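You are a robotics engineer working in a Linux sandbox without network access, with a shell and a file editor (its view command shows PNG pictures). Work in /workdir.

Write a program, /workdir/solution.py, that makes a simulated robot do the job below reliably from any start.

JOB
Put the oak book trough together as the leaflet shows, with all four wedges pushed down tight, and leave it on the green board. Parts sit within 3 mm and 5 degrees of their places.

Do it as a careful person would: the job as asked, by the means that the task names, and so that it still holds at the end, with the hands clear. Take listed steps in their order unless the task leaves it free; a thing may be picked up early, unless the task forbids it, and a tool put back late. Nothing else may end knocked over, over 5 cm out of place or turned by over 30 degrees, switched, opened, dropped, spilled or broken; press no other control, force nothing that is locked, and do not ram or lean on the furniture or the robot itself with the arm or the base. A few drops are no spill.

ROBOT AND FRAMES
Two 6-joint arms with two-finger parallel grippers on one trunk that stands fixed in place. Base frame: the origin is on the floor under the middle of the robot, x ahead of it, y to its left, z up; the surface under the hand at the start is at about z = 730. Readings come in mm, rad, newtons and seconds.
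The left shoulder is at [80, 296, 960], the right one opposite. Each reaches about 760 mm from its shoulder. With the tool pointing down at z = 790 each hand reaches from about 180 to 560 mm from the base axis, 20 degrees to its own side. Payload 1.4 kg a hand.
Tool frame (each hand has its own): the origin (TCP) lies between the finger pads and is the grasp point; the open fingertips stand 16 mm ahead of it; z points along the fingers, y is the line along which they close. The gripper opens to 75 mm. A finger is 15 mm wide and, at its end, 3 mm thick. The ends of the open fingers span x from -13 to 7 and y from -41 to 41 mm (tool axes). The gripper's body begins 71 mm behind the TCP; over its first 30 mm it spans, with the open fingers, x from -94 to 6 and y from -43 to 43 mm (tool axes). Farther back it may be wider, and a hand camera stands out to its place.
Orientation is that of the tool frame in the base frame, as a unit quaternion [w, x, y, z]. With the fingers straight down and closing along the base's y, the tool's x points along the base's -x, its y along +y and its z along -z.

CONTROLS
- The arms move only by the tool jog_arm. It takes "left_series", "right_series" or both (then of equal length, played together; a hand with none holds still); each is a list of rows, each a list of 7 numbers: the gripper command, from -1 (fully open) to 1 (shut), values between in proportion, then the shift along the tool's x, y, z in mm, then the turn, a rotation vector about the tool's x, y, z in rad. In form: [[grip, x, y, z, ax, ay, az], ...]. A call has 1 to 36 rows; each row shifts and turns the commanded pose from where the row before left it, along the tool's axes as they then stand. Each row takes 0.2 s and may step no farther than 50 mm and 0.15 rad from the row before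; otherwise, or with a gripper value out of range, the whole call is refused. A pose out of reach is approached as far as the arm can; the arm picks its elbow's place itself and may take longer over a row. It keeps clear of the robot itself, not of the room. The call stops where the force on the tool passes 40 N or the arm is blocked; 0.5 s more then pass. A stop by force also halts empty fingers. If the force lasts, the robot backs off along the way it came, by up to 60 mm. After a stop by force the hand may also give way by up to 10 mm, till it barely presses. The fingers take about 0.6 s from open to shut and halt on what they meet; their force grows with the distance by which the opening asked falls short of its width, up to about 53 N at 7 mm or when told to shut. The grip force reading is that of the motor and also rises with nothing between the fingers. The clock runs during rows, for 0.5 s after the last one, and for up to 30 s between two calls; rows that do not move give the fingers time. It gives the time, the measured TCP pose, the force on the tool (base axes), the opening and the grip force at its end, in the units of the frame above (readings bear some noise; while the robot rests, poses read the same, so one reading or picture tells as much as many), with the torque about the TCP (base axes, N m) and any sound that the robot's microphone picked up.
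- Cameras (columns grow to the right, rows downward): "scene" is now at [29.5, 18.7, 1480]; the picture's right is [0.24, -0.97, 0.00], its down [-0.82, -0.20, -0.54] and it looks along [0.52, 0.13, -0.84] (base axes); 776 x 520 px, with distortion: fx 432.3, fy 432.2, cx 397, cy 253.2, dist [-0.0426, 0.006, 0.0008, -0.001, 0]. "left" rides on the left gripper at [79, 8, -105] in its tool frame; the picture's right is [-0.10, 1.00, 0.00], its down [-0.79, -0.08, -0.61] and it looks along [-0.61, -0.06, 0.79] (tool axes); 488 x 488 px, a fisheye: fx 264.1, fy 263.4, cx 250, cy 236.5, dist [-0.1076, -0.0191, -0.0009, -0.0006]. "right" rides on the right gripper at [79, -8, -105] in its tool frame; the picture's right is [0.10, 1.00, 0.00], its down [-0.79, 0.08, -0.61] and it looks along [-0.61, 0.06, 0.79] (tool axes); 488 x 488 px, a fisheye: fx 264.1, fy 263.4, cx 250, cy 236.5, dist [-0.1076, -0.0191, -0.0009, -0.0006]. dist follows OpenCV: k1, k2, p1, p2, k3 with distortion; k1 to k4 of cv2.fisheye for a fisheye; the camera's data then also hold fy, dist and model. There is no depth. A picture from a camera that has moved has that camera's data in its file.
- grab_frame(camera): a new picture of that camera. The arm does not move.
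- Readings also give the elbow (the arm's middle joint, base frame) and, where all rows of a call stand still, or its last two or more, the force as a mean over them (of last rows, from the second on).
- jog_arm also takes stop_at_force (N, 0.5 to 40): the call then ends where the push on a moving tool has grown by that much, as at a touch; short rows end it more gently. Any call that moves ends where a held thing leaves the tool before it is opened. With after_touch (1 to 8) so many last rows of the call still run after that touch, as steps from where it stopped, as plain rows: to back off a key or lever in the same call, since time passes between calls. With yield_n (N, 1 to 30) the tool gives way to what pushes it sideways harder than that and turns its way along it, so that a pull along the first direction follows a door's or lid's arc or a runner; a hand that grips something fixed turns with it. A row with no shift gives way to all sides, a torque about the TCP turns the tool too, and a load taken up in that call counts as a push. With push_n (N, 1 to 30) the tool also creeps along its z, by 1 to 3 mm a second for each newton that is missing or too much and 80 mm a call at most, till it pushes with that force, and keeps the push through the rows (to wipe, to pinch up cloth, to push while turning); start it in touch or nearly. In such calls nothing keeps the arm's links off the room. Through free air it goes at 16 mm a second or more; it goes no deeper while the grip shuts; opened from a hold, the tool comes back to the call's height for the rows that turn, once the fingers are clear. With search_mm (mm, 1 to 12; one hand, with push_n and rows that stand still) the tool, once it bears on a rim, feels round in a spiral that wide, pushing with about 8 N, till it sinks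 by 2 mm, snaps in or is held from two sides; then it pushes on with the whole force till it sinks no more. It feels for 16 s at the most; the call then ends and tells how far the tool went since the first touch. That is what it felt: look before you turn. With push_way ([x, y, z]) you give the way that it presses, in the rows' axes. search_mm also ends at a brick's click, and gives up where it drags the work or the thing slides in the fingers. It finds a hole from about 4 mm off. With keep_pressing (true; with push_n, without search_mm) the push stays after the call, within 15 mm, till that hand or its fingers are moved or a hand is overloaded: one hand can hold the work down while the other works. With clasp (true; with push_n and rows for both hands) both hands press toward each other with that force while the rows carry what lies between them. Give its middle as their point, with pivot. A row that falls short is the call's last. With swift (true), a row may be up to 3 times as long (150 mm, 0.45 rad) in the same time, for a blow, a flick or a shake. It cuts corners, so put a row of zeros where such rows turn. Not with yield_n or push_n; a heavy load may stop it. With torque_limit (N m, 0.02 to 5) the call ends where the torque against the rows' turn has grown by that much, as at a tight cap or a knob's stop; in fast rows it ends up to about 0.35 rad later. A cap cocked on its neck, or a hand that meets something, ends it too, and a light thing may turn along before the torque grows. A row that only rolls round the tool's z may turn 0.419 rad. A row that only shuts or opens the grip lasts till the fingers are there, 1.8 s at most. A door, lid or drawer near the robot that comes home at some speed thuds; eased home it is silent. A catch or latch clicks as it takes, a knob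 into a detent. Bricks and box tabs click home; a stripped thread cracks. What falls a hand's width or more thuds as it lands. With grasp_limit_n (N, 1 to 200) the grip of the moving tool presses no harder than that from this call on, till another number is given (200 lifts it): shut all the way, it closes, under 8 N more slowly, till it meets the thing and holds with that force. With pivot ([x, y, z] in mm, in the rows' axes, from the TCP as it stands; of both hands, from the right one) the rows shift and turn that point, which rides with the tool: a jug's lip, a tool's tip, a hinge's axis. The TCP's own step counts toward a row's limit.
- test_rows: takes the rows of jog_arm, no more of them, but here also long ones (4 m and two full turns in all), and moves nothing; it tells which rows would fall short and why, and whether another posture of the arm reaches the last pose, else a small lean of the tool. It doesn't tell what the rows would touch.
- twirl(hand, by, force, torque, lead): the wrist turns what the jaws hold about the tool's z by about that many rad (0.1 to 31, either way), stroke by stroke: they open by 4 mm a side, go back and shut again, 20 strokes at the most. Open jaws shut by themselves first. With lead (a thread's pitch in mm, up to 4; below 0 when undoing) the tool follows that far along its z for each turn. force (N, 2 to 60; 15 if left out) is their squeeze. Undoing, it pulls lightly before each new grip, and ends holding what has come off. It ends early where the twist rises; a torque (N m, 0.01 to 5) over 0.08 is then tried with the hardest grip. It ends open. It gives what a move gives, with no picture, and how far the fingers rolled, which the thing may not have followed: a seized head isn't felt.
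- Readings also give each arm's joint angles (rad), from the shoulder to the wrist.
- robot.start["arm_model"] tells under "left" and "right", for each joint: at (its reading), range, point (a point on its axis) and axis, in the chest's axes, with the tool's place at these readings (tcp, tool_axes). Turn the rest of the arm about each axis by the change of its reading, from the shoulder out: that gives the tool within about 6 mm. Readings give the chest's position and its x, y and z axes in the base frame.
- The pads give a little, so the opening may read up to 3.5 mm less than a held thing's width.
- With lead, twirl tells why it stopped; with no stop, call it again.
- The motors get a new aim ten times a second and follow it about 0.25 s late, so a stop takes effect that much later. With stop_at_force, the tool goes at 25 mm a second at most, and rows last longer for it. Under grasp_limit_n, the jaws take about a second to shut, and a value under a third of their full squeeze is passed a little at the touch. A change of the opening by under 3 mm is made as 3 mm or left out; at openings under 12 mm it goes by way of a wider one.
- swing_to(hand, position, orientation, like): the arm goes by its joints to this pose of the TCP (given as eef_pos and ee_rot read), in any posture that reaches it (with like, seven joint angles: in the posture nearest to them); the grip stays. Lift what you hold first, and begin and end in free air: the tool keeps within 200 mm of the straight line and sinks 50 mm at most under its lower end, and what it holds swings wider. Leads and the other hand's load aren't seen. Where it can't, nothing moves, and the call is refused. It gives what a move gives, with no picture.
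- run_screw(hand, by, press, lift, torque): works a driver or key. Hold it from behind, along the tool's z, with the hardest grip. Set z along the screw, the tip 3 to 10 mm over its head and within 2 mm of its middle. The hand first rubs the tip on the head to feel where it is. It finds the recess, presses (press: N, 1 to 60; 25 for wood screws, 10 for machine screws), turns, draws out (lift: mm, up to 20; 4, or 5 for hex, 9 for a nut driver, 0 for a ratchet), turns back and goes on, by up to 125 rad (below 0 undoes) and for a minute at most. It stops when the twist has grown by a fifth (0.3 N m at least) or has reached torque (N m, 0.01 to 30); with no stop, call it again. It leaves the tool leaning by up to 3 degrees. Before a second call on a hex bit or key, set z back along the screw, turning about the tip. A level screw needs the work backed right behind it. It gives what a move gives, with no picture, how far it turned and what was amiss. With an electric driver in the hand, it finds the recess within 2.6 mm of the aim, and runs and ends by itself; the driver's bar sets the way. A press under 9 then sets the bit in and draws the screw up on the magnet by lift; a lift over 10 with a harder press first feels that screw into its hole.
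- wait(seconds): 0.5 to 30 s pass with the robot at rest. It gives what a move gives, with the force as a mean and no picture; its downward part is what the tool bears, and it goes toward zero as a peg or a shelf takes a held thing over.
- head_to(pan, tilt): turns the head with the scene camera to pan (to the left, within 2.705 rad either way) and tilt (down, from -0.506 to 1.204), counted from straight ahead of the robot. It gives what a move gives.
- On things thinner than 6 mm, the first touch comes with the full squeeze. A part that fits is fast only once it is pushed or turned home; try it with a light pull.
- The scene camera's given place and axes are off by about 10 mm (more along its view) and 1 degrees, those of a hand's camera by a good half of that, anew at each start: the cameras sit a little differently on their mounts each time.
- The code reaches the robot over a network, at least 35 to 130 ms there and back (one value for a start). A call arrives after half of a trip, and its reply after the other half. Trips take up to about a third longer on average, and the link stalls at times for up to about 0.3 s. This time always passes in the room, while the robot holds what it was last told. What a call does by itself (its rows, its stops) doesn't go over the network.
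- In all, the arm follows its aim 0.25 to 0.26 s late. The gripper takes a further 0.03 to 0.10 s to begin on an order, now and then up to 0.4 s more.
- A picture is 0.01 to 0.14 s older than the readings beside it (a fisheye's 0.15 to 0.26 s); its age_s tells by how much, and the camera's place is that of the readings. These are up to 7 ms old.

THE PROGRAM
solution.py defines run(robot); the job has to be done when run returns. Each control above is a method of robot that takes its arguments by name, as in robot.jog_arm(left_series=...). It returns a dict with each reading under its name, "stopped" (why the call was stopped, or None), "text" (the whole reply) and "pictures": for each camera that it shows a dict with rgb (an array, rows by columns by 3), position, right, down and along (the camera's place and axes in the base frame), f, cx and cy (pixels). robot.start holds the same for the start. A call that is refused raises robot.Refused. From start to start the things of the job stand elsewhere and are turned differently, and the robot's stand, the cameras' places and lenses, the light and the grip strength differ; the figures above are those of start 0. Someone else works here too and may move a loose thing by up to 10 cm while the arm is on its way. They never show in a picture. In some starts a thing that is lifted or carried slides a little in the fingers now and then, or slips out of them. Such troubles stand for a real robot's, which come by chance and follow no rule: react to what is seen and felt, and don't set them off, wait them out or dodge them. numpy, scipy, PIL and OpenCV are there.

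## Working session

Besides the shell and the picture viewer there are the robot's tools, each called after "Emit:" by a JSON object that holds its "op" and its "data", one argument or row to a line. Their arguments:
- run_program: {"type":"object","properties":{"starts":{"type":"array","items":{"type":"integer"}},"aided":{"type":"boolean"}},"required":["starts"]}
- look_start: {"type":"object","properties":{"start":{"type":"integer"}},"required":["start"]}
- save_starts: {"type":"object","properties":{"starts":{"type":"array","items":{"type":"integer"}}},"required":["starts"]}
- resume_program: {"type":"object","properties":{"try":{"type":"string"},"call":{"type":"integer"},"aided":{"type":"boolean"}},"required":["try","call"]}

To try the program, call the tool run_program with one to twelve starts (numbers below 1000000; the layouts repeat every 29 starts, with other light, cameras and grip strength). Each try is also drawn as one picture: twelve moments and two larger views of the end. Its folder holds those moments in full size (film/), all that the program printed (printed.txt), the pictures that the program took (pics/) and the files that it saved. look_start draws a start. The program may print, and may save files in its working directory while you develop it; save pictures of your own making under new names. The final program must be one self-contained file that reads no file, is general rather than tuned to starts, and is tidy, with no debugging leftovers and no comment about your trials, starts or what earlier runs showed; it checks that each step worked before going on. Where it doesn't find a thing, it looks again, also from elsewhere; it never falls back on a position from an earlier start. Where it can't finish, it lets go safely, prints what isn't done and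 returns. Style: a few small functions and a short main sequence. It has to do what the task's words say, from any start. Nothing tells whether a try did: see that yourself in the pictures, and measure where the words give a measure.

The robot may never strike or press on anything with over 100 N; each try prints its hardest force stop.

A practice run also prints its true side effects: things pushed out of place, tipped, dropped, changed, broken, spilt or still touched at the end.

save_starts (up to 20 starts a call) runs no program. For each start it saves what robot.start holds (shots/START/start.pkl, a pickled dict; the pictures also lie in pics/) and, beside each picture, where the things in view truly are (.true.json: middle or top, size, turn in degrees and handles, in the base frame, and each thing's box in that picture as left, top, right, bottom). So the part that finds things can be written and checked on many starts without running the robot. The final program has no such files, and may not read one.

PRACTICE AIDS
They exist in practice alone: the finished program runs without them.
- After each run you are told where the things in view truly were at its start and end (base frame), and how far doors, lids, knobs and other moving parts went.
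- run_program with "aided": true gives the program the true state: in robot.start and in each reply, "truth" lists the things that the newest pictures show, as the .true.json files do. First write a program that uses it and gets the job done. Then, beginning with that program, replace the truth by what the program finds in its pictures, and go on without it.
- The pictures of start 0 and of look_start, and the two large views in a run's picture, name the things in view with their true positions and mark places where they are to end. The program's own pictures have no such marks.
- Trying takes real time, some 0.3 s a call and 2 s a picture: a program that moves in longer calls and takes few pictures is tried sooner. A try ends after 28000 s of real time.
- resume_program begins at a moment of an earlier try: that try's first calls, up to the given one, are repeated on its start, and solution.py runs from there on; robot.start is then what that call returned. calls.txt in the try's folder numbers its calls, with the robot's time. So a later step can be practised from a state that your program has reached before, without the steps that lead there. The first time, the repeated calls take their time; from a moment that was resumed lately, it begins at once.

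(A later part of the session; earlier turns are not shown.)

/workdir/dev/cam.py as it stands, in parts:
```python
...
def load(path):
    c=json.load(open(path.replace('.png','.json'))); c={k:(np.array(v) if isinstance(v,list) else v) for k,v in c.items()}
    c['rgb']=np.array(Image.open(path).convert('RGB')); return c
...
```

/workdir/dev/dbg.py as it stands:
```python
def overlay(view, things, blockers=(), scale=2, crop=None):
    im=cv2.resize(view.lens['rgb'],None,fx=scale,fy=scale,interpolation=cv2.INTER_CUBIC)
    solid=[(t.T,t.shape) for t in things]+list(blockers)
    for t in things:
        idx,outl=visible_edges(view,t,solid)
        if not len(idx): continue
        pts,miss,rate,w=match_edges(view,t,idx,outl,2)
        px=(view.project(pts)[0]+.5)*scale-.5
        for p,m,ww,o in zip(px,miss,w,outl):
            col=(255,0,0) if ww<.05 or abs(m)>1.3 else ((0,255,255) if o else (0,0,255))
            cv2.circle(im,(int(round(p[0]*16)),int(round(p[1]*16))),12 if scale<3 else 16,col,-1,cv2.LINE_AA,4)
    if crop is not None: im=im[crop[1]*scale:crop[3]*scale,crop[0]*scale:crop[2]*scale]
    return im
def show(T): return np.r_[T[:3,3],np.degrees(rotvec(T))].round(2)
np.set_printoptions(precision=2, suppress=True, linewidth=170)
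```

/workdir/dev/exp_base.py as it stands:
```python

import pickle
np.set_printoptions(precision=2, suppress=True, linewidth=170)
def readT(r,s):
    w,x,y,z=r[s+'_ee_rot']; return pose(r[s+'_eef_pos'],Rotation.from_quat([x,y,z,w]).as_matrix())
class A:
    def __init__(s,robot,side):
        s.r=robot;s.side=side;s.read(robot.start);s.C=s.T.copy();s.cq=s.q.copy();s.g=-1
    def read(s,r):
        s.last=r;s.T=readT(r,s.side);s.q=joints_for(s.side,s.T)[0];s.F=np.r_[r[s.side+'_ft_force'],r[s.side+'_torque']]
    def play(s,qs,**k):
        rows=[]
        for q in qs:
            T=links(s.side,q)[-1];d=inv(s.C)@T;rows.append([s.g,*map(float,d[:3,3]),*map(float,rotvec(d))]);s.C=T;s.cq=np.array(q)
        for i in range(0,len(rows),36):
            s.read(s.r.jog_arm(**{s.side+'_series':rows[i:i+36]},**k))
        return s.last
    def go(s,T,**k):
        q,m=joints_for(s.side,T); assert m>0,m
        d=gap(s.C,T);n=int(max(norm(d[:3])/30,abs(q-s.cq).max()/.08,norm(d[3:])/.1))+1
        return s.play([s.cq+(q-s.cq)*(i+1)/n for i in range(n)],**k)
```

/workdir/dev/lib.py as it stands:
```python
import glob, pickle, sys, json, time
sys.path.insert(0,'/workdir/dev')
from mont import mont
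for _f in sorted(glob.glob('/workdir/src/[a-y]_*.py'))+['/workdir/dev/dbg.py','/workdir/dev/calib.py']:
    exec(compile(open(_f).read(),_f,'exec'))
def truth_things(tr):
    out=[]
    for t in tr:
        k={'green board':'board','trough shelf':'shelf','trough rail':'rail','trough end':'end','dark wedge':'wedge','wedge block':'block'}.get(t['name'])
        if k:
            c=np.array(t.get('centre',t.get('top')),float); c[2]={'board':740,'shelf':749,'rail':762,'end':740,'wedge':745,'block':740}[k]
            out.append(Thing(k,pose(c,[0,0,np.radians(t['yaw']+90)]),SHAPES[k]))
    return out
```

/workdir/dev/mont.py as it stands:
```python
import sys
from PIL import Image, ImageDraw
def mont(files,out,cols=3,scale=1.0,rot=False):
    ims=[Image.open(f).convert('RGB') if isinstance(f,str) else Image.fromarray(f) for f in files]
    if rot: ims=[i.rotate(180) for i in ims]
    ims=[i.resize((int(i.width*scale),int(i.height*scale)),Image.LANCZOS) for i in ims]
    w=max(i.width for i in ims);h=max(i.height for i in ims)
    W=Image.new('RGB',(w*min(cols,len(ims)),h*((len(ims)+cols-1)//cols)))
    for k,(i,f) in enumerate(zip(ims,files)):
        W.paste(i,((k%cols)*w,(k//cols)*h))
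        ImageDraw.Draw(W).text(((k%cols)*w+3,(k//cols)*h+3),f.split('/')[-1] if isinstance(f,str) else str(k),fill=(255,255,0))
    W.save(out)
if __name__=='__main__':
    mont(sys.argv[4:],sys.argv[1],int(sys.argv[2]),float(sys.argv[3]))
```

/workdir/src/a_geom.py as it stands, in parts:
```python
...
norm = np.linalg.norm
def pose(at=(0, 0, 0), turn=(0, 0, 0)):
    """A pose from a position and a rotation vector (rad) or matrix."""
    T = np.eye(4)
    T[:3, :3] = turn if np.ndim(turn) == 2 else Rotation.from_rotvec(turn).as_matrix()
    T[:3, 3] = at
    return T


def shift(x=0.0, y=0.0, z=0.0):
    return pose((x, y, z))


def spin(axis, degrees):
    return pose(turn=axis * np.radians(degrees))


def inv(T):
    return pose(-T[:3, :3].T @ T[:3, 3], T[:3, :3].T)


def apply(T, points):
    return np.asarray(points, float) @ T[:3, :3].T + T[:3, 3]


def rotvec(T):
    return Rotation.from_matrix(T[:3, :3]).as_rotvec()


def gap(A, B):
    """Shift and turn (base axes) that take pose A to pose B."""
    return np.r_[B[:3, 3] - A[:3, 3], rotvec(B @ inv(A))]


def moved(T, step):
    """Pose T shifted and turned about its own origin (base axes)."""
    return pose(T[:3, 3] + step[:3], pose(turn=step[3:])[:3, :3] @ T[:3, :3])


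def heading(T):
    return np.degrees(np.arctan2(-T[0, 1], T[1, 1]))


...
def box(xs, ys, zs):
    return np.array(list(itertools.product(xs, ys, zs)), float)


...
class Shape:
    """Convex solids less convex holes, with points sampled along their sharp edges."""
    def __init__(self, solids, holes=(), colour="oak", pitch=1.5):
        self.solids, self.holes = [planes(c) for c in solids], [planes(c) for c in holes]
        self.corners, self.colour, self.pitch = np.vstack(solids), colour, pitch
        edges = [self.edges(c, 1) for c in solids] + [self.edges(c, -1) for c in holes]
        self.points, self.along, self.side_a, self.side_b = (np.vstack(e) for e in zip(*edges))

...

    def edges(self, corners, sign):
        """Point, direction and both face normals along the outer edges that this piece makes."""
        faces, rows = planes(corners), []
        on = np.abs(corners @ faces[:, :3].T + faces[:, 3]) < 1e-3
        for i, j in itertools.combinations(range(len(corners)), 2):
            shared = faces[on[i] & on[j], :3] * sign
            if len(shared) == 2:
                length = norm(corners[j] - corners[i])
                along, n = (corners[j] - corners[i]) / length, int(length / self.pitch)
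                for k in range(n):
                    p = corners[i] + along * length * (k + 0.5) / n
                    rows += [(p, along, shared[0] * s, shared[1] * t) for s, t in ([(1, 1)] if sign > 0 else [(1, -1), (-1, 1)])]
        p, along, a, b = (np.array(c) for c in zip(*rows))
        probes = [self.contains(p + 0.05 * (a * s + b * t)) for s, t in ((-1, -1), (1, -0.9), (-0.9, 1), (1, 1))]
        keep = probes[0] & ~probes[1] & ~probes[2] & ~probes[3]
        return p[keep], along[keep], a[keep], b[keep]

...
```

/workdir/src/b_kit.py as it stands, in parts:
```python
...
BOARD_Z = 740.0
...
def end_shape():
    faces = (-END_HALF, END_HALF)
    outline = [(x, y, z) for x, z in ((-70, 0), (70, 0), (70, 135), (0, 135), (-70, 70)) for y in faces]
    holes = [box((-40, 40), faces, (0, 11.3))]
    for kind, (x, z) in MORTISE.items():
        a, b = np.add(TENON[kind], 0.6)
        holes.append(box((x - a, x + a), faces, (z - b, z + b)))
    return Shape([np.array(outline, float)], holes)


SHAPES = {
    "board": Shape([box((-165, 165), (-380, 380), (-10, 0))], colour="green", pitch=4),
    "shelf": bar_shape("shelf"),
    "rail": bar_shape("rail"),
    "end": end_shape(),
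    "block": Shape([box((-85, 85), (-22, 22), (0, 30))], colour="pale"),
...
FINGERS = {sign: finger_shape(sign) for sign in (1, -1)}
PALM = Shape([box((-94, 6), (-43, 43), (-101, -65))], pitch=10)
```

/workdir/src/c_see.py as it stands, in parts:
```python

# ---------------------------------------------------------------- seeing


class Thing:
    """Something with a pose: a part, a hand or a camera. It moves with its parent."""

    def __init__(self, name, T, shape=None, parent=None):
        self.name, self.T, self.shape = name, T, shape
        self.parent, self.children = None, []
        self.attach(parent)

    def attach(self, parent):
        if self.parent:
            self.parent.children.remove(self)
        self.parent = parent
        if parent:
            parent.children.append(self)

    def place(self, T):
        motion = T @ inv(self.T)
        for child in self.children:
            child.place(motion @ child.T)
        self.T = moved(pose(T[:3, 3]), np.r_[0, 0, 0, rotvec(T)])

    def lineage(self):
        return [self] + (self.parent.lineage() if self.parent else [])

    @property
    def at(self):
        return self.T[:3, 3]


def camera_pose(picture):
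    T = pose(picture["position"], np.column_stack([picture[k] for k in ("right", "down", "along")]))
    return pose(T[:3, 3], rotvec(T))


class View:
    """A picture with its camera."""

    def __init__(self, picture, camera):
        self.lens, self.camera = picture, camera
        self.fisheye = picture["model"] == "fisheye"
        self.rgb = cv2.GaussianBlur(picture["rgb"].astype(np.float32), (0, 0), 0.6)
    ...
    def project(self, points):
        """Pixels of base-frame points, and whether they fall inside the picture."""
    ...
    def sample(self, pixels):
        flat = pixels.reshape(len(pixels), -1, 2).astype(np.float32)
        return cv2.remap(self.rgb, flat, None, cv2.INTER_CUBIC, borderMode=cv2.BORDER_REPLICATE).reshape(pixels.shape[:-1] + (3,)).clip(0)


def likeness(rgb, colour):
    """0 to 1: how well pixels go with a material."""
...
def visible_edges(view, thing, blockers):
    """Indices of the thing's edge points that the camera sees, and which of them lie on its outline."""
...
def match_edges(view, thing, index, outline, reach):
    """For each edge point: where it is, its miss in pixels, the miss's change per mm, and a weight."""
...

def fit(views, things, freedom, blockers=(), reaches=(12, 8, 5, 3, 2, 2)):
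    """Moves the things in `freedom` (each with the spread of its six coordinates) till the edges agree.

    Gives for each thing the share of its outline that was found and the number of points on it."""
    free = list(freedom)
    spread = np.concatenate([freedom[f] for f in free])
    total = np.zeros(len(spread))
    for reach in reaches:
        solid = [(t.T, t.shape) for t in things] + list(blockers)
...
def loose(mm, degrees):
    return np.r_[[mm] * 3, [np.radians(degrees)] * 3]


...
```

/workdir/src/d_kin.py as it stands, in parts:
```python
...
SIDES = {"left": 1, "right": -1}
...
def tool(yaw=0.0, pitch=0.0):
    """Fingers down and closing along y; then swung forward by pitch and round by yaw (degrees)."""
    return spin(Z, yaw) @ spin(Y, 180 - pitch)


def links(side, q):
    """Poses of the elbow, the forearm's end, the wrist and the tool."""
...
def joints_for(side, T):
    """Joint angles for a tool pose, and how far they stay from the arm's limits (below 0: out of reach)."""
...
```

Emit:
{"op": "run_program", "data": {
  "starts": [4],
  "aided": true
}}

```text
start 4: the program ran to its end; ended at 79 s after 113 calls; force stops 0; side effects: none; picture: runs/009_start4/film.png
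truly, at the start (base frame, mm): green board top [444.0, -24.0, 740.0], turned -90.0 degrees; trough shelf middle [479.0, -24.0, 749.0], turned -90.0 degrees; trough rail middle [339.0, -24.0, 762.0], turned -90.0 degrees; trough end middle [475.0, 221.0, 808.0], turned -90.0 degrees; dark wedge middle [384.0, -359.0, 777.0], turned -90.0 degrees; dark wedge middle [424.0, -359.0, 777.0], turned -90.0 degrees; trough end middle [474.0, -269.0, 808.0], turned -90.0 degrees; dark wedge middle [464.0, -359.0, 777.0], turned -90.0 degrees; dark wedge middle [504.0, -359.0, 777.0], turned -90.0 degrees; wedge block middle [444.0, -359.0, 755.0], turned -90.0 degrees; split spindle middle [564.0, -635.0, 812.0], turned -90.0 degrees; turned knob middle [575.0, -712.0, 923.0], turned -90.0 degrees; split spindle middle [616.0, -635.0, 812.0], turned 10.0 degrees; spindle middle [575.0, -760.0, 826.0], turned -90.0 degrees; spindle block middle [590.0, -635.0, 741.0], turned -90.0 degrees; top rail middle [575.0, -830.0, 896.0], turned -90.0 degrees
truly, at the end (base frame, mm): green board top [444.0, -24.0, 740.0], turned -90.0 degrees; trough shelf middle [479.0, -24.0, 749.0], turned -90.0 degrees; trough rail middle [339.0, -24.0, 762.0], turned -90.0 degrees; trough end middle [475.0, 221.0, 808.0], turned -90.0 degrees; dark wedge middle [384.0, -359.0, 777.0], turned -90.0 degrees; dark wedge middle [424.0, -359.0, 777.0], turned -90.0 degrees; trough end middle [474.0, -269.0, 808.0], turned -90.0 degrees; dark wedge middle [464.0, -359.0, 777.0], turned -90.0 degrees; dark wedge middle [504.0, -359.0, 777.0], turned -90.0 degrees; book trough parts board middle [444.0, -24.0, 735.0], turned -90.0 degrees; wedge block middle [444.0, -359.0, 755.0], turned -90.0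 degrees; book trough leaflet middle [749.0, 7.0, 863.0], turned -85.0 degrees
```

```bash
cd /workdir; cat > /tmp/c.py <<'E'
import sys; sys.path.insert(0,'/workdir/dev')
from lib import *
mount,data,tr=pickle.load(open('/tmp/d4.pkl','rb'))
def hand_bl(T,o): return [(T@shift(y=k*o/2),FINGERS[k]) for k in (1,-1)]+[(T,PALM)]
things=truth_things(tr); s='right'; corr=np.array([0,80,-90,110,30,0])*1e-3; first=None
for cq,r,pic in pickle.load(open(sorted(glob.glob('runs/*_start4/log.pkl'))[-1],'rb')):
    Tr=readT(r,s); q=joints_for(s,Tr)[0]
    h=Thing('h',links(s,q+corr)[-1]); v=View(pic,Thing('c',h.T@mount[s],parent=h))
    for reaches in ((40,30,24,18),(12,8,5,3,2,2)) if first is None else ((12,8,5,3,2,2),):
        res=fit([v],things,{h:loose(15,4)},hand_bl(h.T,75),reaches)
    qt=joints_for(s,h.T)[0]; corr=qt-q
    if first is None: first=cq.copy(),corr.copy()
    f=lambda x:' '.join('%4.0f'%(1000*a) for a in x)
    print(f(cq-first[0]),'|',f(q-first[0]),'|',f(qt-first[1]-first[0]),'|',f(corr-first[1]))
E
python3 /tmp/c.py
```

```text
   0    0    0    0    0    0 |   -3  -19   10    7   16    8 |   -3  -19   10    7   16    8 |    0    0    0    0    0    0
   6   10   -8   -8    8    8 |   -1  -10   10    4   17    9 |   -3   -9    7    6   16    8 |   -1    0   -3    2   -1   -2
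  11   19  -16  -16   16   16 |    4    3   -1   -7   15   10 |    4    2   -2   -5   16    9 |   -0   -1   -1    1    1   -1
  17   29  -24  -24   24   24 |   10   10  -10   -7   16   13 |    9    7   -9   -8   16   12 |   -1   -2    1   -1   -0   -1
  22   38  -32  -32   32   32 |   10   17  -12  -19   16   22 |    9   18  -16  -14   16   20 |   -1    1   -4    4   -1   -3
  28   48  -40  -40   40   40 |   23   25  -16  -35   29   37 |   20   25  -20  -30   25   32 |   -3    0   -4    5   -4   -5
  34   58  -48  -48   48   48 |   29   32  -23  -41   38   42 |   25   31  -25  -38   34   38 |   -3   -1   -2    2   -4   -4
  28   48  -40  -40   40   40 |   25   31  -22  -41   37   41 |   26   31  -25  -38   35   38 |    1   -0   -4    3   -3   -3
  22   38  -32  -32   32   32 |   24   30  -21  -43   37   41 |   25   31  -26  -38   34   38 |    1    2   -5    4   -2   -3
  17   29  -24  -24   24   24 |   22   30  -24  -33   35   36 |   25   30  -23  -34   34   34 |    3   -1    0   -1   -1   -2
  11   19  -16  -16   16   16 |   19   31  -27  -27   34   27 |   24   29  -23  -31   33   28 |    5   -2    4   -4   -0    1
   6   10   -8   -8    8    8 |   10   28  -23  -17   20   19 |   14   30  -25  -16   19   17 |    4    2   -2    1   -2   -2
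   0    0    0    0    0    0 |    7   29  -21   -3   16   11 |   12   31  -22   -5   17   12 |    5    2   -0   -2    1    1
  -6  -10    8    8   -8   -8 |   -1   16   -9    2    8    0 |    5   17   -7   -1    8    1 |    5    1    1   -3    0    0
 -11  -19   16   16  -16  -16 |   -5    7   -2    9    2   -8 |    1    8    1    3    2   -7 |    5    1    3   -6   -1    2
 -17  -29   24   24  -24  -24 |  -10    2    4   22   -6  -13 |   -5    7    1   22   -8  -14 |    5    5   -3   -0   -2   -1
 -22  -38   32   32  -32  -32 |  -19  -11   13   29  -18  -26 |  -14  -10   16   22  -20  -24 |    5    2    3   -7   -2    2
 -28  -48   40   40  -40  -40 |  -25  -19   20   35  -26  -34 |  -19  -16   22   29  -26  -33 |    6    3    2   -6    0    2
 -34  -58   48   48  -48  -48 |  -28  -29   26   39  -29  -39 |  -22  -25   28   35  -31  -38 |    6    4    1   -4   -1    1
 -28  -48   40   40  -40  -40 |  -29  -27   25   41  -31  -41 |  -22  -24   26   36  -31  -39 |    7    2    2   -5   -0    2
 -22  -38   32   32  -32  -32 |  -25  -28   27   39  -30  -40 |  -22  -25   27   36  -31  -38 |    3    3    0   -3   -1    1
 -17  -29   24   24  -24  -24 |  -21  -27   27   37  -30  -30 |  -22  -25   28   34  -31  -29 |   -1    1    0   -3   -1    1
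 -11  -19   16   16  -16  -16 |  -21  -26   26   31  -28  -24 |  -21  -26   28   31  -31  -27 |   -0   -0    2   -0   -2   -3
  -6  -10    8    8   -8   -8 |  -14  -25   16   19  -19  -17 |  -15  -26   19   15  -20  -16 |   -1   -1    3   -4   -1    1
   0    0    0    0    0    0 |   -9  -15   12   17  -18  -11 |   -9  -18   14   14  -19  -11 |   -0   -3    2   -3   -1   -0
   6   10   -8   -8    8    8 |   -5   -8   10    0  -10   -2 |   -6   -7    8    2  -13   -4 |   -1    1   -2    2   -2   -2
  11   19  -16  -16   16   16 |    4    9  -12   -2    4    7 |    2    8  -12   -2    2    5 |   -1   -1   -0   -1   -2   -2
  17   29  -24  -24   24   24 |    9   13  -10  -11   10   15 |    6   11  -11  -10    6   14 |   -3   -1   -1    2   -3   -2
   9   13  -10  -11   10   15 |    7   11  -10  -11    9   17 |    7   11  -11  -10    6   14 |   -1    1   -1    1   -3   -3
   7   11  -10  -11    9   17 |    6   12   -3   -6    7   13 |    4   12   -5   -5    5   11 |   -2    0   -1    2   -2   -2
   6   12   -3   -6    7   13 |    2    8   13    2    1    5 |    0    8   13    2   -1    2 |   -1   -1    0   -0   -2   -3
   2    8   13    2    1    5 |   -5   -6   40    6  -11    1 |   -8   -6   39    6  -14   -2 |   -3    0   -1    1   -3   -3
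  -5   -6   40    6  -11    1 |  -12  -26   75    2  -25   -4 |  -14  -27   77    0  -29   -7 |   -2   -1    2   -1   -4   -3
 -12  -26   75    2  -25   -4 |   -9  -22   69   -1  -16    1 |   -6  -24   74   -7  -18    0 |    3   -1    4   -5   -2   -1
  -9  -22   69   -1  -16    1 |   -5  -14   64  -13   -6   14 |   -0  -14   67  -17   -7   14 |    5   -0    3   -4   -1    0
  -5  -14   64  -13   -6   14 |   -6   -2   49  -20    5   18 |   -1   -0   49  -22    6   19 |    5    1    0   -2    0    0
  -6   -2   49  -20    5   18 |   -5   27   22  -24   20   21 |    1   27   22  -26   21   22 |    6   -0    1   -2    1    1
```

```bash
cd /workdir; cat > /tmp/e.py <<'E'
def jac(s,q,tip):
    T=links(s,q)[-1]@tip; return np.column_stack([gap(T,links(s,q+1e-4*e)[-1]@tip)/1e-4 for e in np.eye(6)])
def run(robot):
    R=A(robot,'right'); rng=np.random.default_rng(0); log=[]
    R.go(shift(380,-300,980)@tool(30,20)); T0=shift(440,-20,870)@tool(90,30); R.go(T0)
    tip=inv(T0)@shift(0,170,0)@T0; W=np.r_[1,1,1,50,50,50]
    for name,hold,slope,k0 in (('pulse',0,.6,1.5),('hold',1,1.,1.),('pulse',0,1.,1.5),('hold',1,1.4,.9)):
        lead=np.array([[7,25,20,9,15,8]]*2)*1e-3*k0; E=[]
        for k in range(10):
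            goal=moved(T0@tip,rng.normal(size=6)*[3,3,3,.01,.01,.01]); errs=[]
            for it in range(7):
                e=gap(R.T@tip,goal)*W; errs.append(norm(e[:3]))
                if it==6: break
                J=jac('right',R.q,tip)*W[:,None]; best=(e@e,np.zeros(6))
                for S in itertools.product((0,1),repeat=6):
                    S=np.flatnonzero(S)
                    if not len(S): continue
                    d=np.zeros(6); d[S]=np.linalg.solve(J[:,S].T@J[:,S]+2000*np.eye(len(S)),J[:,S].T@e)
                    c=((J@d-e)**2).sum()+2000*d@d+(J[:,S]**2).sum()*.0012**2
                    if c<best[0]: best=(c,d)
                d=best[1]
                if not d.any(): continue
                sg=np.sign(d); i=(sg<0).astype(int); j=np.arange(6); q=R.q.copy()
                mid=(lead[0]-lead[1])/2*.7
                Aa=np.where(sg==0,mid,sg*(lead[i,j]+abs(d)/slope))
                R.play([q+Aa]*(1+hold)+[q+d+mid]); m=(R.q-q)
                log.append((name,q,Aa,d,m))
                miss=abs(d)-m*sg
                lead[i,j]+=np.where(sg==0,0,np.where(m*sg<.0012,np.maximum(.003,.5*miss),.5*miss)/slope)
                lead=lead.clip(0,.07)
            E.append(errs)
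        E=np.array(E); print(name,slope,'mean',E[2:].mean(0),'max',E[2:].max(0),'lead',(lead*1000).round().ravel())
    pickle.dump(log,open('log.pkl','wb'))
E
cat src/a_geom.py src/d_kin.py dev/exp_base.py /tmp/e.py > solution.py
```

```text
(no output)
```

Emit:
{"op": "run_program", "data": {
  "starts": [4,8],
  "aided": true
}}

```text
start 4: the program ran to its end; ended at 231 s after 210 calls; force stops 0; side effects: none; picture: runs/010_start4/film.png
truly, at the start (base frame, mm): green board top [444.0, -24.0, 740.0], turned -90.0 degrees; trough shelf middle [479.0, -24.0, 749.0], turned -90.0 degrees; trough rail middle [339.0, -24.0, 762.0], turned -90.0 degrees; trough end middle [475.0, 221.0, 808.0], turned -90.0 degrees; dark wedge middle [384.0, -359.0, 777.0], turned -90.0 degrees; dark wedge middle [424.0, -359.0, 777.0], turned -90.0 degrees; trough end middle [474.0, -269.0, 808.0], turned -90.0 degrees; dark wedge middle [464.0, -359.0, 777.0], turned -90.0 degrees; dark wedge middle [504.0, -359.0, 777.0], turned -90.0 degrees; wedge block middle [444.0, -359.0, 755.0], turned -90.0 degrees; split spindle middle [564.0, -635.0, 812.0], turned -90.0 degrees; turned knob middle [575.0, -712.0, 923.0], turned -90.0 degrees; split spindle middle [616.0, -635.0, 812.0], turned 10.0 degrees; spindle middle [575.0, -760.0, 826.0], turned -90.0 degrees; spindle block middle [590.0, -635.0, 741.0], turned -90.0 degrees; top rail middle [575.0, -830.0, 896.0], turned -90.0 degrees
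truly, at the end (base frame, mm): green board top [444.0, -24.0, 740.0], turned -90.0 degrees; trough shelf middle [479.0, -24.0, 749.0], turned -90.0 degrees; trough rail middle [339.0, -24.0, 762.0], turned -90.0 degrees; trough end middle [475.0, 221.0, 808.0], turned -90.0 degrees; dark wedge middle [384.0, -359.0, 777.0], turned -90.0 degrees; dark wedge middle [424.0, -359.0, 777.0], turned -90.0 degrees; trough end middle [474.0, -269.0, 808.0], turned -90.0 degrees; book trough parts board middle [444.0, -24.0, 735.0], turned -90.0 degrees; book trough leaflet middle [749.0, 7.0, 863.0], turned -85.0 degrees; wedge block middle [444.0, -359.0, 755.0], turned -90.0 degrees
pulse 0.6 mean [6.9  3.02 1.61 1.55 0.94 0.71 0.91] max [11.26  5.88  3.74  2.85  1.83  1.69  1.89] lead [16. 35. 14. 14. 23. 16. 14. 41. 12. 19. 20. 14.]
hold 1.0 mean [8.36 3.26 1.34 1.53 0.68 0.65 1.49] max [16.8   5.11  3.67  2.72  1.8   1.06  6.36] lead [13. 21. 22.  9. 17. 12.  7. 38. 12. 21. 18. 14.]
pulse 1.0 mean [7.16 2.14 1.48 1.33 1.03 0.87 0.85] max [11.28  4.46  2.17  3.59  1.63  1.45  1.99] lead [17. 42. 25. 22. 25. 19. 17. 49. 24. 29. 27. 20.]
hold 1.4 mean [6.35 2.25 1.61 2.13 2.16 1.86 1.38] max [9.04 3.93 2.57 7.4  4.68 4.06 3.58] lead [12. 21. 20.  8. 19. 13. 12. 42.  7. 17. 21. 10.]

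start 8: the program ran to its end; ended at 247 s after 222 calls; force stops 0; side effects: none; picture: runs/010_start8/film.png
truly, at the start (base frame, mm): green board top [532.0, 78.0, 740.0], turned -90.0 degrees; trough shelf middle [567.0, 78.0, 749.0], turned -90.0 degrees; trough rail middle [427.0, 79.0, 762.0], turned -90.0 degrees; trough end middle [563.0, 323.0, 808.0], turned -90.0 degrees; dark wedge middle [470.0, -257.0, 777.0], turned -90.0 degrees; dark wedge middle [510.0, -257.0, 777.0], turned -90.0 degrees; trough end middle [561.0, -167.0, 808.0], turned -90.0 degrees; dark wedge middle [550.0, -257.0, 777.0], turned -90.0 degrees; dark wedge middle [590.0, -257.0, 777.0], turned -90.0 degrees; book trough parts board middle [532.0, 78.0, 735.0], turned -90.0 degrees; turned knob middle [675.0, -562.0, 923.0], turned -90.0 degrees; split spindle middle [664.0, -485.0, 812.0], turned -90.0 degrees; spindle middle [675.0, -610.0, 826.0], turned -90.0 degrees; top rail middle [675.0, -680.0, 896.0], turned -90.0 degrees; wedge block middle [530.0, -257.0, 755.0], turned -90.0 degrees; spindle middle [675.0, -657.0, 826.0], turned -90.0 degrees
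truly, at the end (base frame, mm): green board top [532.0, 78.0, 740.0], turned -90.0 degrees; trough shelf middle [567.0, 78.0, 749.0], turned -90.0 degrees; trough rail middle [427.0, 79.0, 762.0], turned -90.0 degrees; trough end middle [563.0, 323.0, 808.0], turned -90.0 degrees; dark wedge middle [470.0, -257.0, 777.0], turned -90.0 degrees; dark wedge middle [510.0, -257.0, 777.0], turned -90.0 degrees; trough end middle [561.0, -167.0, 808.0], turned -90.0 degrees; dark wedge middle [550.0, -257.0, 777.0], turned -90.0 degrees; dark wedge middle [590.0, -257.0, 777.0], turned -90.0 degrees; book trough parts board middle [532.0, 78.0, 735.0], turned -90.0 degrees; wedge block middle [530.0, -257.0, 755.0], turned -90.0 degrees; book trough leaflet middle [825.0, 201.0, 863.0], turned -86.0 degrees
pulse 0.6 mean [6.47 3.35 1.46 1.18 1.26 1.41 1.08] max [10.61  9.57  3.86  2.17  2.46  3.15  2.56] lead [18. 37. 12. 19. 21. 20. 13. 37. 34. 17. 17. 15.]
hold 1.0 mean [7.5  3.06 1.59 1.41 1.62 1.19 1.4 ] max [11.44  5.17  3.39  3.14  5.36  2.99  5.99] lead [12. 25.  6. 15. 13. 16.  6. 29. 21. 18. 14. 12.]
pulse 1.0 mean [7.45 2.97 1.98 1.52 1.23 0.97 1.07] max [13.1   5.38  3.43  2.84  2.9   2.39  2.47] lead [15. 41. 24. 25. 22. 23. 17. 40. 28. 27. 25. 21.]
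hold 1.4 mean [5.75 1.61 1.41 1.   1.09 1.04 0.8 ] max [9.14 2.67 3.1  3.12 2.62 1.74 1.51] lead [14. 29. 16. 12. 16. 18. 12. 34. 19. 23. 17. 14.]
```

```bash
cd /workdir; python3 - <<'E'
s=open('src/c_see.py').read()
a=s.index('class Thing:'); b=s.index('def camera_pose')
s=s[:a]+'''class Thing:
    """Something with a pose: a part, a hand or a camera. It moves with its parent."""

    def __init__(self, name, T, shape=None, parent=None):
        self.name, self.T, self.shape = name, T, shape
        self.parent, self.children = None, []
        self.found, self.in_view = 0.0, 0
        self.attach(parent, 0, 0)

    def attach(self, parent, mm, degrees, frame=None):
        """From now on it rides on the parent, and may stray by so much along and about the frame's axes."""
        if self.parent:
            self.parent.children.remove(self)
        if parent:
            parent.children.append(self)
        self.parent, self.slack = parent, np.r_[np.ones(3) * mm, np.ones(3) * np.radians(degrees)]
        self.pivot = np.eye(4) if frame is None else inv(self.T) @ frame

    def rest(self):
        self.attach(None, (1.5, 1.5, 0), (0, 0, 1), pose(self.at))

    def freedom(self, scale=1.0):
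        frame = self.T @ self.pivot
        return lever(self.at - frame[:3, 3]) @ np.kron(np.eye(2), frame[:3, :3]) * self.slack * scale

    def place(self, T):
        motion = T @ inv(self.T)
        for child in self.children:
            child.place(motion @ child.T)
        self.T = pose(T[:3, 3], rotvec(T))

    def lineage(self):
        return [self] + (self.parent.lineage() if self.parent else [])

    def family(self):
        return [self] + [t for child in self.children for t in child.family()]

    @property
    def at(self):
        return self.T[:3, 3]


'''+s[b:]
a=s.index('def fit(')
s=s[:a]+'''def fit(views, things, freedom, blockers=(), reaches=FINE):
    """Moves the things in `freedom` till the edges agree with the pictures.

    Notes on each thing how much of its outline is in view and what share of that was found; gives the share over all."""
    free = list(freedom)
    total = np.zeros(6 * len(free))
    for reach in reaches:
        solid = [(t.T, t.shape) for t in things] + list(blockers)
        rows, misses, weights, tally = [], [], [], {t: np.zeros(2) for t in things}
        for view, thing in itertools.product(views, things):
            index, outline = visible_edges(view, thing, solid)
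            if not len(index):
                continue
            points, miss, rate, weight = match_edges(view, thing, index, outline, reach)
            tally[thing] += ((weight > 0.05) & (np.abs(miss) < 1.3) & outline).sum(), outline.sum()
            signs = [(f in thing.lineage()) - (f in view.camera.lineage()) for f in free]
            rows.append(np.hstack([s * np.hstack([rate, np.cross(points - f.at, rate)]) @ freedom[f] for s, f in zip(signs, free)]))
            misses.append(miss)
            weights.append(weight)
        if not rows:
            break
        J, miss, weight = np.vstack(rows), np.concatenate(misses), np.concatenate(weights)
        step = np.zeros(len(total))
        for scale in reach * np.array([0.8, 0.5, 0.35, 0.25]):
            w = weight / (1 + ((miss - J @ step) / scale) ** 2) ** 2 / (reach / 2) ** 2
            step = np.linalg.solve(J.T @ (J * w[:, None]) + np.eye(len(step)), J.T @ (w * miss) - total)
        total += step
        for f, change in zip(free, step.reshape(-1, 6)):
            f.place(moved(f.T, freedom[f] @ change))
    for thing, (found, seen) in tally.items():
        thing.found, thing.in_view = found / max(seen, 1), seen
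    found, seen = sum(tally.values())
    return found / max(seen, 1)


def best_fit(views, things, thing, seeds, scale, blockers, enough=0.8):
    """Fits one thing from several first guesses and keeps the best."""
    results = []
    for seed in seeds:
        thing.place(seed)
        fit(views, things, {thing: thing.freedom(scale)}, blockers, COARSE)
        results.append((fit(views, things, {thing: thing.freedom(scale)}, blockers), thing.T))
        if results[-1][0] > enough:
            break
    share, T = max(results, key=lambda r: r[0])
    thing.place(T)
    return share
'''
s=s.replace('''# ---------------------------------------------------------------- seeing

''','''# ---------------------------------------------------------------- seeing

COARSE, FINE = (36, 26, 18), (12, 8, 5, 3, 2, 2)

''')
open('src/c_see.py','w').write(s)
s=open('src/a_geom.py').read()
s=s.replace('''def heading(T):''','''def lever(arm):
    """Turns a small motion about one point into the same motion about a point `arm` from it."""
    return np.block([[np.eye(3), np.cross(np.eye(3), arm).T], [np.zeros((3, 3)), np.eye(3)]])


def between(A, B, step):
    """Poses along the straight way from A to B, about `step` mm apart."""
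    change = gap(A, B)
    count = int(max(norm(change[:3]), 300 * norm(change[3:])) / step) + 1
    return [moved(A, change * k / count) for k in range(1, count + 1)]


def heading(T):''')
s=s.replace('''    def edges(self, corners, sign):''','''    def distance(self, points):
        return np.min([(points @ f[:, :3].T + f[:, 3]).max(1) for f in self.solids], axis=0)

    def edges(self, corners, sign):''')
open('src/a_geom.py','w').write(s)
E
cat > src/e_hand.py <<'E'


# ---------------------------------------------------------------- the hands

FRICTION = np.array([7, 23, 18, 10, 14, 9]) * 1e-3
SUBSETS = [np.flatnonzero(s) for s in itertools.product((0, 1), repeat=6)][1:]


class Trouble(Exception):
    """A step did not go as it should."""


def read_pose(reply, side):
    w, x, y, z = reply[side + "_ee_rot"]
    return pose(reply[side + "_eef_pos"], Rotation.from_quat([x, y, z, w]).as_matrix())


class Hand(Thing):
    """An arm with its gripper and camera. Its pose is the true one, as far as the pictures have shown it."""

    def __init__(self, robot, side):
        super().__init__(side + " hand", read_pose(robot.start, side))
        self.robot, self.side, self.sign = robot, side, SIDES[side]
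        self.attach(None, 6, 2)
        self.camera = Thing(side, camera_pose(robot.start["pictures"][side]))
        self.camera.attach(self, 4.5, 0.5)
        self.fingers = {s: Thing("finger", self.T, FINGERS[s], self) for s in (1, -1)}
        self.palm = Thing("palm", self.T, PALM, self)
        self.aim, self.grip, self.load = self.T, -1.0, None
        self.lead = np.array([FRICTION, FRICTION]) * 1.5
        self.bias, self.base, self.offsets = np.zeros(12), np.eye(4), np.zeros(6)
        self.doubt = np.diag(np.r_[[0.04] * 6, [12] * 3, [0.03] * 3]) ** 2
        self.update(robot.start)

    def update(self, reply):
        self.reply, self.opening = reply, reply[self.side + "_opening"]
        self.q = joints_for(self.side, read_pose(reply, self.side))[0]
        self.place(self.pose_at(self.q))
        for s, finger in self.fingers.items():
            finger.place(self.T @ shift(y=s * self.opening / 2))

    def pose_at(self, q):
        return self.base @ links(self.side, q + self.offsets)[-1]

    def joints(self, T):
        q, stretch = joints_for(self.side, inv(self.base) @ T)
        q = q - self.offsets
        return q, min(stretch, joints_for(self.side, links(self.side, q)[-1])[1])

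    def jacobian(self, point):
        steps = [gap(self.pose_at(self.q), self.pose_at(self.q + 1e-4 * e)) / 1e-4 for e in np.eye(6)]
        return lever(point - self.at) @ np.column_stack(steps)

    def learn(self, unloaded):
        """Takes in a measured pose: the arm's joint offsets and the lie of its base follow from it."""
        foot = shift(60, 300 * self.sign, 900)
        if unloaded:
            miss = gap(self.base @ links(self.side, self.q + self.bias[:6])[-1], self.T)
            H = np.hstack([self.jacobian(self.at), lever(self.at - foot[:3, 3])])
            gain = self.doubt @ H.T @ np.linalg.inv(H @ self.doubt @ H.T + np.diag([4.0] * 3 + [0.016] * 3) ** 2)
            self.bias += gain @ miss
            self.doubt -= gain @ H @ self.doubt
            self.base = moved(foot, self.bias[6:]) @ inv(foot)
        self.offsets = joints_for(self.side, inv(self.base) @ self.T)[0] - self.q

    def play(self, path):
        """Sends joint angles as rows, one every 0.2 s."""
        rows = []
        for q in path:
            for T in between(self.aim, links(self.side, q)[-1], 42):
                step, self.aim = inv(self.aim) @ T, T
                rows.append([self.grip, *step[:3, 3].tolist(), *rotvec(step).tolist()])
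        for k in range(0, len(rows), 36):
            self.update(self.robot.jog_arm(**{self.side + "_series": rows[k:k + 36]}))
            if self.reply["stopped"]:
                self.relax()
                raise Trouble(f"the {self.name} was stopped: {self.reply['stopped']}")

    def relax(self):
        """Makes the arm's aim the pose where it stands."""
        self.aim = read_pose(self.reply, self.side)
        self.update(self.robot.swing_to(hand=self.side, position=self.reply[self.side + "_eef_pos"], orientation=self.reply[self.side + "_ee_rot"]))

    def sag(self):
        return (self.lead[0] - self.lead[1]) * 0.35

    def follow(self, path):
        """Goes through joint angles, leading each joint by its friction, and rests at the last."""
        steps = np.diff([self.q] + list(path), axis=0)
        rows = [q + self.sag() + 0.8 * FRICTION * np.tanh(step / 0.002) for q, step in zip(path, steps)]
        self.play(rows + [rows[-1], path[-1] + self.sag()])

    def glide(self, T, step=12):
        self.follow([self.joints(P)[0] for P in between(self.T, T, step)])

    def nudge(self, T, point, weights):
        """One short pulse toward a nearby pose, on as few joints as will do. Gives whether it moved any."""
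        J = weights @ self.jacobian(point)
        miss = weights @ lever(point - self.at) @ gap(self.T, T)
        options = [(miss @ miss, np.zeros(6))]
        for some in SUBSETS:
            step, part = np.zeros(6), J[:, some]
            step[some] = np.linalg.solve(part.T @ part + 500 * np.eye(len(some)), part.T @ miss)
            options.append((np.sum((J @ step - miss) ** 2) + 500 * step @ step + np.sum(part ** 2) * 1e-6, step))
        step = min(options, key=lambda o: o[0])[1]
        if not step.any():
            return False
        way, before = np.sign(step), self.q
        used = ((way < 0).astype(int), np.arange(6))
        self.play([before + np.where(way == 0, self.sag(), way * self.lead[used] + step / 0.8), before + step + self.sag()])
        made = (self.q - before) * way
        short = 0.6 * (np.abs(step) - made)
        self.lead[used] += np.abs(way) * np.where(made < 0.0012, np.maximum(short, 0.004), short).clip(-0.008, 0.008)
        self.lead = self.lead.clip(0.3 * FRICTION, 3 * FRICTION)
        return True

    def settle(self, T, within=1.0, point=None, weights=np.diag([1, 1, 1, 50, 50, 50]), tries=8):
        """Nudges till the point that rides with the tool is within so many mm of where pose T has it."""
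        tip = apply(inv(self.T), self.at if point is None else point)
        for _ in range(tries):
            point = apply(self.T, tip)
            if norm(weights @ lever(point - self.at) @ gap(self.T, T)) < within or not self.nudge(T, point, weights):
                break

    def set_opening(self, mm):
        self.grip = float(np.clip(1 - mm / 37.5, -1, 1))
        self.update(self.robot.jog_arm(**{self.side + "_series": [[self.grip, 0, 0, 0, 0, 0, 0]] * 3}))

    def balls(self, T, opening):
        """Centres and radii of balls that stand for the gripper, camera, wrist and forearm at a tool pose."""
        elbow, forearm, wrist, _ = (self.base @ P for P in links(self.side, joints_for(self.side, inv(self.base) @ T)[0]))
        camera = apply(inv(self.T), self.camera.at)
        fingers = FINGER_POINTS + [0, opening / 2, 0]
        half = max(43, opening / 2 + 22) - 12
        palm = box(np.linspace(-85, -5, 5), np.linspace(-half, half, 5), (-76, -90))
        groups = [(apply(T, np.vstack([fingers, fingers * [1, -1, 1]])), 0), (apply(T, palm), 13),
                  (apply(T, box([-44], [0], (-115, -140))), 32), (apply(T, [camera - (0, 0, 6)]), 19),
                  (apply(T, np.linspace(camera, (-15, 0, -125), 6)), 6), ([wrist[:3, 3]], 44),
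                  (np.linspace(forearm[:3, 3], elbow[:3, 3], 6), 42)]
        return np.vstack([g for g, _ in groups]), np.concatenate([np.full(len(g), r) for g, r in groups])
E
cat >> src/b_kit.py <<'E'
FINGER_POINTS = np.vstack([box(np.linspace(back, 7, int(-back / 12) + 2), (0, thick), [z]) for z, back, thick in
                           ((16, -7, 3), (6, -15, 4), (-5, -24, 5), (-15, -33, 7), (-26, -44, 12), (-38, -58, 17), (-52, -98, 22))])
E
python3 - <<'E'
s=open('/workdir/src/b_kit.py').read()
s=s.replace('''    return Shape([np.array(outline, float)], holes)
''','''    return Shape([np.array(outline, float)], holes)
''')
open('/workdir/src/b_kit.py','w').write(s)
E
cat > src/f_bench.py <<'E'


# ---------------------------------------------------------------- the bench: what is where

POCKETS = (-60, -20, 20, 60)
LIES = {
    "shelf": [shift(z=9), shift(z=29) @ spin(Y, 90)],
    "rail": [shift(z=22), shift(z=9) @ spin(Y, 90)],
    "end": [np.eye(4), pose((0, 65, 9), X * np.pi / 2), pose((0, -65, 9), -X * np.pi / 2)],
    "block": [np.eye(4)],
    "wedge": [pose((-32, 0, 3.8), Y * np.pi / 2), pose((0, 32, 4.8), X * np.radians(86.8))],
}


class Bench:
    """The robot's hands and cameras, the board and the parts."""

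    def __init__(self, robot):
        self.robot = robot
        self.left, self.right = self.hands = Hand(robot, "left"), Hand(robot, "right")
        self.head = Thing("scene", camera_pose(robot.start["pictures"]["scene"]))
        self.head.attach(None, 5, 0.5)
        self.board = Thing("board", shift(z=BOARD_Z), SHAPES["board"])
        self.parts = []

    def view(self, camera):
        return View(self.robot.grab_frame(camera=camera.name)["pictures"][camera.name], camera)

    def blockers(self):
        return [(t.T, t.shape) for hand in self.hands for t in (hand.palm, *hand.fingers.values())]

    def look(self, *hands, doubt=None):
        """Takes pictures with the hands' cameras and brings the poses of these hands and of the parts in line with them."""
        views = [self.view(hand.camera) for hand in hands]
        things = [self.board] + self.parts
        movers = [h for h in self.hands if h in hands or any(p in h.family() for p in self.parts)]
        before = {t: t.T for t in movers + self.parts}
        for reaches, scale in ((FINE, 1), (COARSE + FINE, 2)):
            for thing, T in sorted(before.items(), key=lambda item: len(item[0].lineage())):
                thing.place(T)
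            freedom = {t: t.freedom(scale * (doubt or {}).get(t, 1)) for t in before}
            share = fit(views, things, freedom, self.blockers(), reaches)
            if share > 0.7:
                break
        for hand in movers:
            hand.learn(hand in hands and share > 0.7 and hand.load is None)
        return share


def plane_map(view, colour, centre, blockers):
    """How well each spot on the board's plane, 2 mm apart, shows a material; what is known to hide it counts as not."""
    corner = np.array([centre[0] - 400, centre[1] - 700, BOARD_Z])
    spots = corner + 2.0 * np.stack([*np.mgrid[:400, :700], np.zeros((400, 700))], -1)
    pixels, inside = view.project(spots)
    like = (likeness(view.sample(pixels), colour) * inside).astype(np.float32)
    eye = view.camera.at
    for T, shape in blockers:
        for corners in shape.pieces:
            points = apply(T, corners)
            if points[:, 2].max() < eye[2] - 10:
                flat = eye + (points - eye) * ((eye[2] - BOARD_Z) / (eye[2] - points[:, 2:]))
                cv2.fillConvexPoly(like, cv2.convexHull(((flat - corner)[:, 1::-1] / 2).round().astype(np.int32)), 0)
    return cv2.GaussianBlur(like, (0, 0), 0.8), corner


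def guesses(view, shape, lie, like, corner, region):
    """The likeliest poses of a shape that lies in the given way, by its outline in a plane map."""
    eye, some = view.camera.at, slice(None, None, max(1, len(shape.points) // 110))
    middle = apply(lie, shape.corners.mean(0))

    def at(points):
        flat = eye[:2] + (points[..., :2] - eye[:2]) * ((eye[2] - BOARD_Z) / (eye[2] - points[..., 2:]))
        cells = ((flat - corner[:2]) / 2 + 0.5).astype(int)
        return like[cells[..., 0].clip(0, like.shape[0] - 1), cells[..., 1].clip(0, like.shape[1] - 1)]
    places = region + [0, 0, middle[2]]
    places = places[at(places) > 0.5]
    results = []
    for yaw in np.arange(-90, 270, 600 / np.ptp(shape.corners, axis=0).max()) if len(places) else ():
        T = spin(Z, yaw) @ pose(-middle) @ lie
        points, a, b = apply(T, shape.points[some]), shape.side_a[some] @ T[:3, :3].T, shape.side_b[some] @ T[:3, :3].T
        outline = ((eye - places) @ a.T > 0) != ((eye - places) @ b.T > 0)
        edge = places[:, None] + points
        score = ((at(edge - 2.5 * (a + b)) - at(edge + 3.5 * (a + b))) * outline).sum(1) / outline.sum(1)
        results += [(score[k], pose(places[k]) @ T) for k in np.argsort(-score)[:40]]
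    best = []
    for score, T in sorted(results, key=lambda r: -r[0]):
        if len(best) < 4 and all(np.abs(apply(T, shape.corners) - apply(B, shape.corners)).max() > 15 for _, B in best):
            best.append((score, T))
    return best


def search(bench, view, part, lies):
    """Looks for a part all over the board and round it. Gives whether it was found."""
    known = [(p.T, p.shape) for p in bench.parts if p not in part.family()] + bench.blockers()
    like, corner = plane_map(view, part.shape.colour, bench.board.at, known)
    region = apply(bench.board.T, box(np.arange(-200, 240, 4), np.arange(-460, 460, 4), [0]))
    best, before = (0, part.T), part.T
    for score, T in sorted((g for lie in lies for g in guesses(view, part.shape, lie, like, corner, region)), key=lambda g: -g[0])[:5]:
        part.place(T)
        part.rest()
        share = fit([view], [part], {part: part.freedom(3)}, known, (6, 4, 3, 2, 2))
        best = max(best, (share + 0.3 * score if part.in_view > 12 else 0, part.T), key=lambda b: b[0])
    part.place(best[1] if best[0] > 0.75 else before)
    return best[0] > 0.75


def find_board(bench, view):
    like, corner = plane_map(view, "green", (480, 0), [])
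    results = []
    for yaw in range(-30, 31, 2):
        stencil = np.zeros((360, 480), np.float32)
        for grow, value in ((25, -1), (0, 1)):
            corners = apply(spin(Z, yaw), box((-165 - grow, 165 + grow), (-380 - grow, 380 + grow), [0]))
            cv2.fillConvexPoly(stencil, cv2.convexHull((corners[:, 1::-1] / 2 + (240, 180)).astype(np.int32)), value)
        score = cv2.filter2D(like, -1, stencil, borderType=cv2.BORDER_CONSTANT) / (stencil > 0).sum()
        cell = np.unravel_index(score.argmax(), score.shape)
        results.append((score.max(), pose(corner + 2 * np.r_[cell, 0]) @ spin(Z, yaw)))
    score, T = max(results, key=lambda r: r[0])
    bench.board.place(T)
    bench.board.rest()
    freedom = {bench.board: bench.board.freedom(20), bench.head: bench.head.freedom(2)}
    return score > 0.4 and fit([view], [bench.board], freedom, bench.blockers(), (16,) + FINE) > 0.5
E
python3 - <<'E'
s=open('/workdir/src/a_geom.py').read()
s=s.replace("self.corners, self.colour, self.pitch = np.vstack(solids), colour, pitch","self.pieces, self.corners, self.colour, self.pitch = solids, np.vstack(solids), colour, pitch")
open('/workdir/src/a_geom.py','w').write(s)
E
cat > /tmp/c.py <<'E'
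import sys; sys.path.insert(0,'/workdir/dev')
from lib import *
B=pickle.load(open('dev/boards.pkl','rb'))
class Rb: pass
ims=[]
for n in (4,21,33,8,0):
    r=Rb(); r.start=pickle.load(open(f'shots/{n}/start.pkl','rb')); b=Bench(r); v=View(r.start['pictures']['scene'],b.head)
    t=time.time(); ok=find_board(b,v); print(n,ok,gap(B[n%29],b.board.T)*[1,1,1,57,57,57],b.board.found,time.time()-t)
    for k in ('shelf','rail','block','end','end'):
        p=Thing(k,np.eye(4),SHAPES[k]); t=time.time(); ok=search(b,v,p,LIES[k][:1]); print('  ',k,ok,show(inv(b.board.T)@p.T),'%.2f %.1fs'%(p.found,time.time()-t))
        if ok: b.parts.append(p)
E
python3 /tmp/c.py
```

```text
4 True [ 9.93 -3.6   0.    0.    0.   -0.41] 0.8222222222222222 0.8361306190490723
   shelf True [33.13  0.05  9.    0.    0.   -0.02] 0.73 30.8s
   rail True [-108.94    0.31   22.      0.      0.     -0.02] 0.79 29.0s
   block True [  -2.95 -336.63    0.      0.      0.    179.49] 0.60 18.2s
   end True [ 27.56 246.19   0.     0.     0.     0.32] 0.52 12.4s
   end True [  28.08 -246.32    0.      0.      0.     -0.25] 0.52 11.3s
21 True [24.42  2.25  0.    0.    0.    0.17] 0.9102564102564102 0.7164511680603027
   shelf True [32.92  0.63  9.    0.    0.    0.04] 0.74 26.6s
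   rail True [-109.3     0.34   22.      0.      0.    179.98] 0.78 25.1s
   block True [  -2.98 -335.82    0.      0.      0.     -0.45] 0.69 16.8s
   end True [ 27.56 246.53   0.     0.     0.     0.4 ] 0.59 11.1s
   end True [  28.36 -245.81    0.      0.      0.     -0.3 ] 0.37 10.1s
33 True [-1.79 -8.37  0.    0.    0.   -0.62] 0.7718631178707225 0.6733129024505615
   shelf True [  32.96    0.25    9.     -0.     -0.   -179.87] 0.72 24.3s
   rail True [-108.72    0.72   22.      0.      0.     -0.01] 0.82 24.8s
   block True [  -2.82 -336.62    0.      0.      0.     -0.38] 0.47 14.8s
   end True [  28.   -245.98    0.      0.      0.     -0.15] 0.39 8.0s
   end True [ 27.81 246.64   0.     0.     0.     0.19] 0.35 6.9s
8 True [ 12.37 -14.83   0.     0.     0.    -0.22] 0.91324200913242 0.6974666118621826
   shelf True [  32.36    2.98    9.     -0.     -0.   -179.64] 0.69 20.3s
   rail True [-110.2     3.12   22.     -0.     -0.   -179.95] 0.70 19.0s
   block True [  -3.27 -335.23    0.      0.      0.     -0.73] 0.74 15.2s
   end True [  29.33 -243.83    0.      0.      0.     -0.48] 0.60 8.1s
   end False [-544.12  -65.31 -740.      0.      0.      0.22] 0.15 6.6s
0 True [ 4.26 -4.44  0.    0.    0.    0.65] 0.8973509933774835 0.7077851295471191
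   shelf True [  32.87    1.96    9.     -0.     -0.   -179.87] 0.73 25.4s
   rail True [-108.51    2.03   22.     -0.     -0.   -180.  ] 0.81 23.5s
   block True [  -2.34 -334.91    0.      0.      0.    179.73] 0.70 13.3s
   end True [  28.36 -243.61    0.      0.      0.     -0.35] 0.41 8.7s
   end True [ 27.29 247.77   0.     0.     0.     0.6 ] 0.37 9.1s
```

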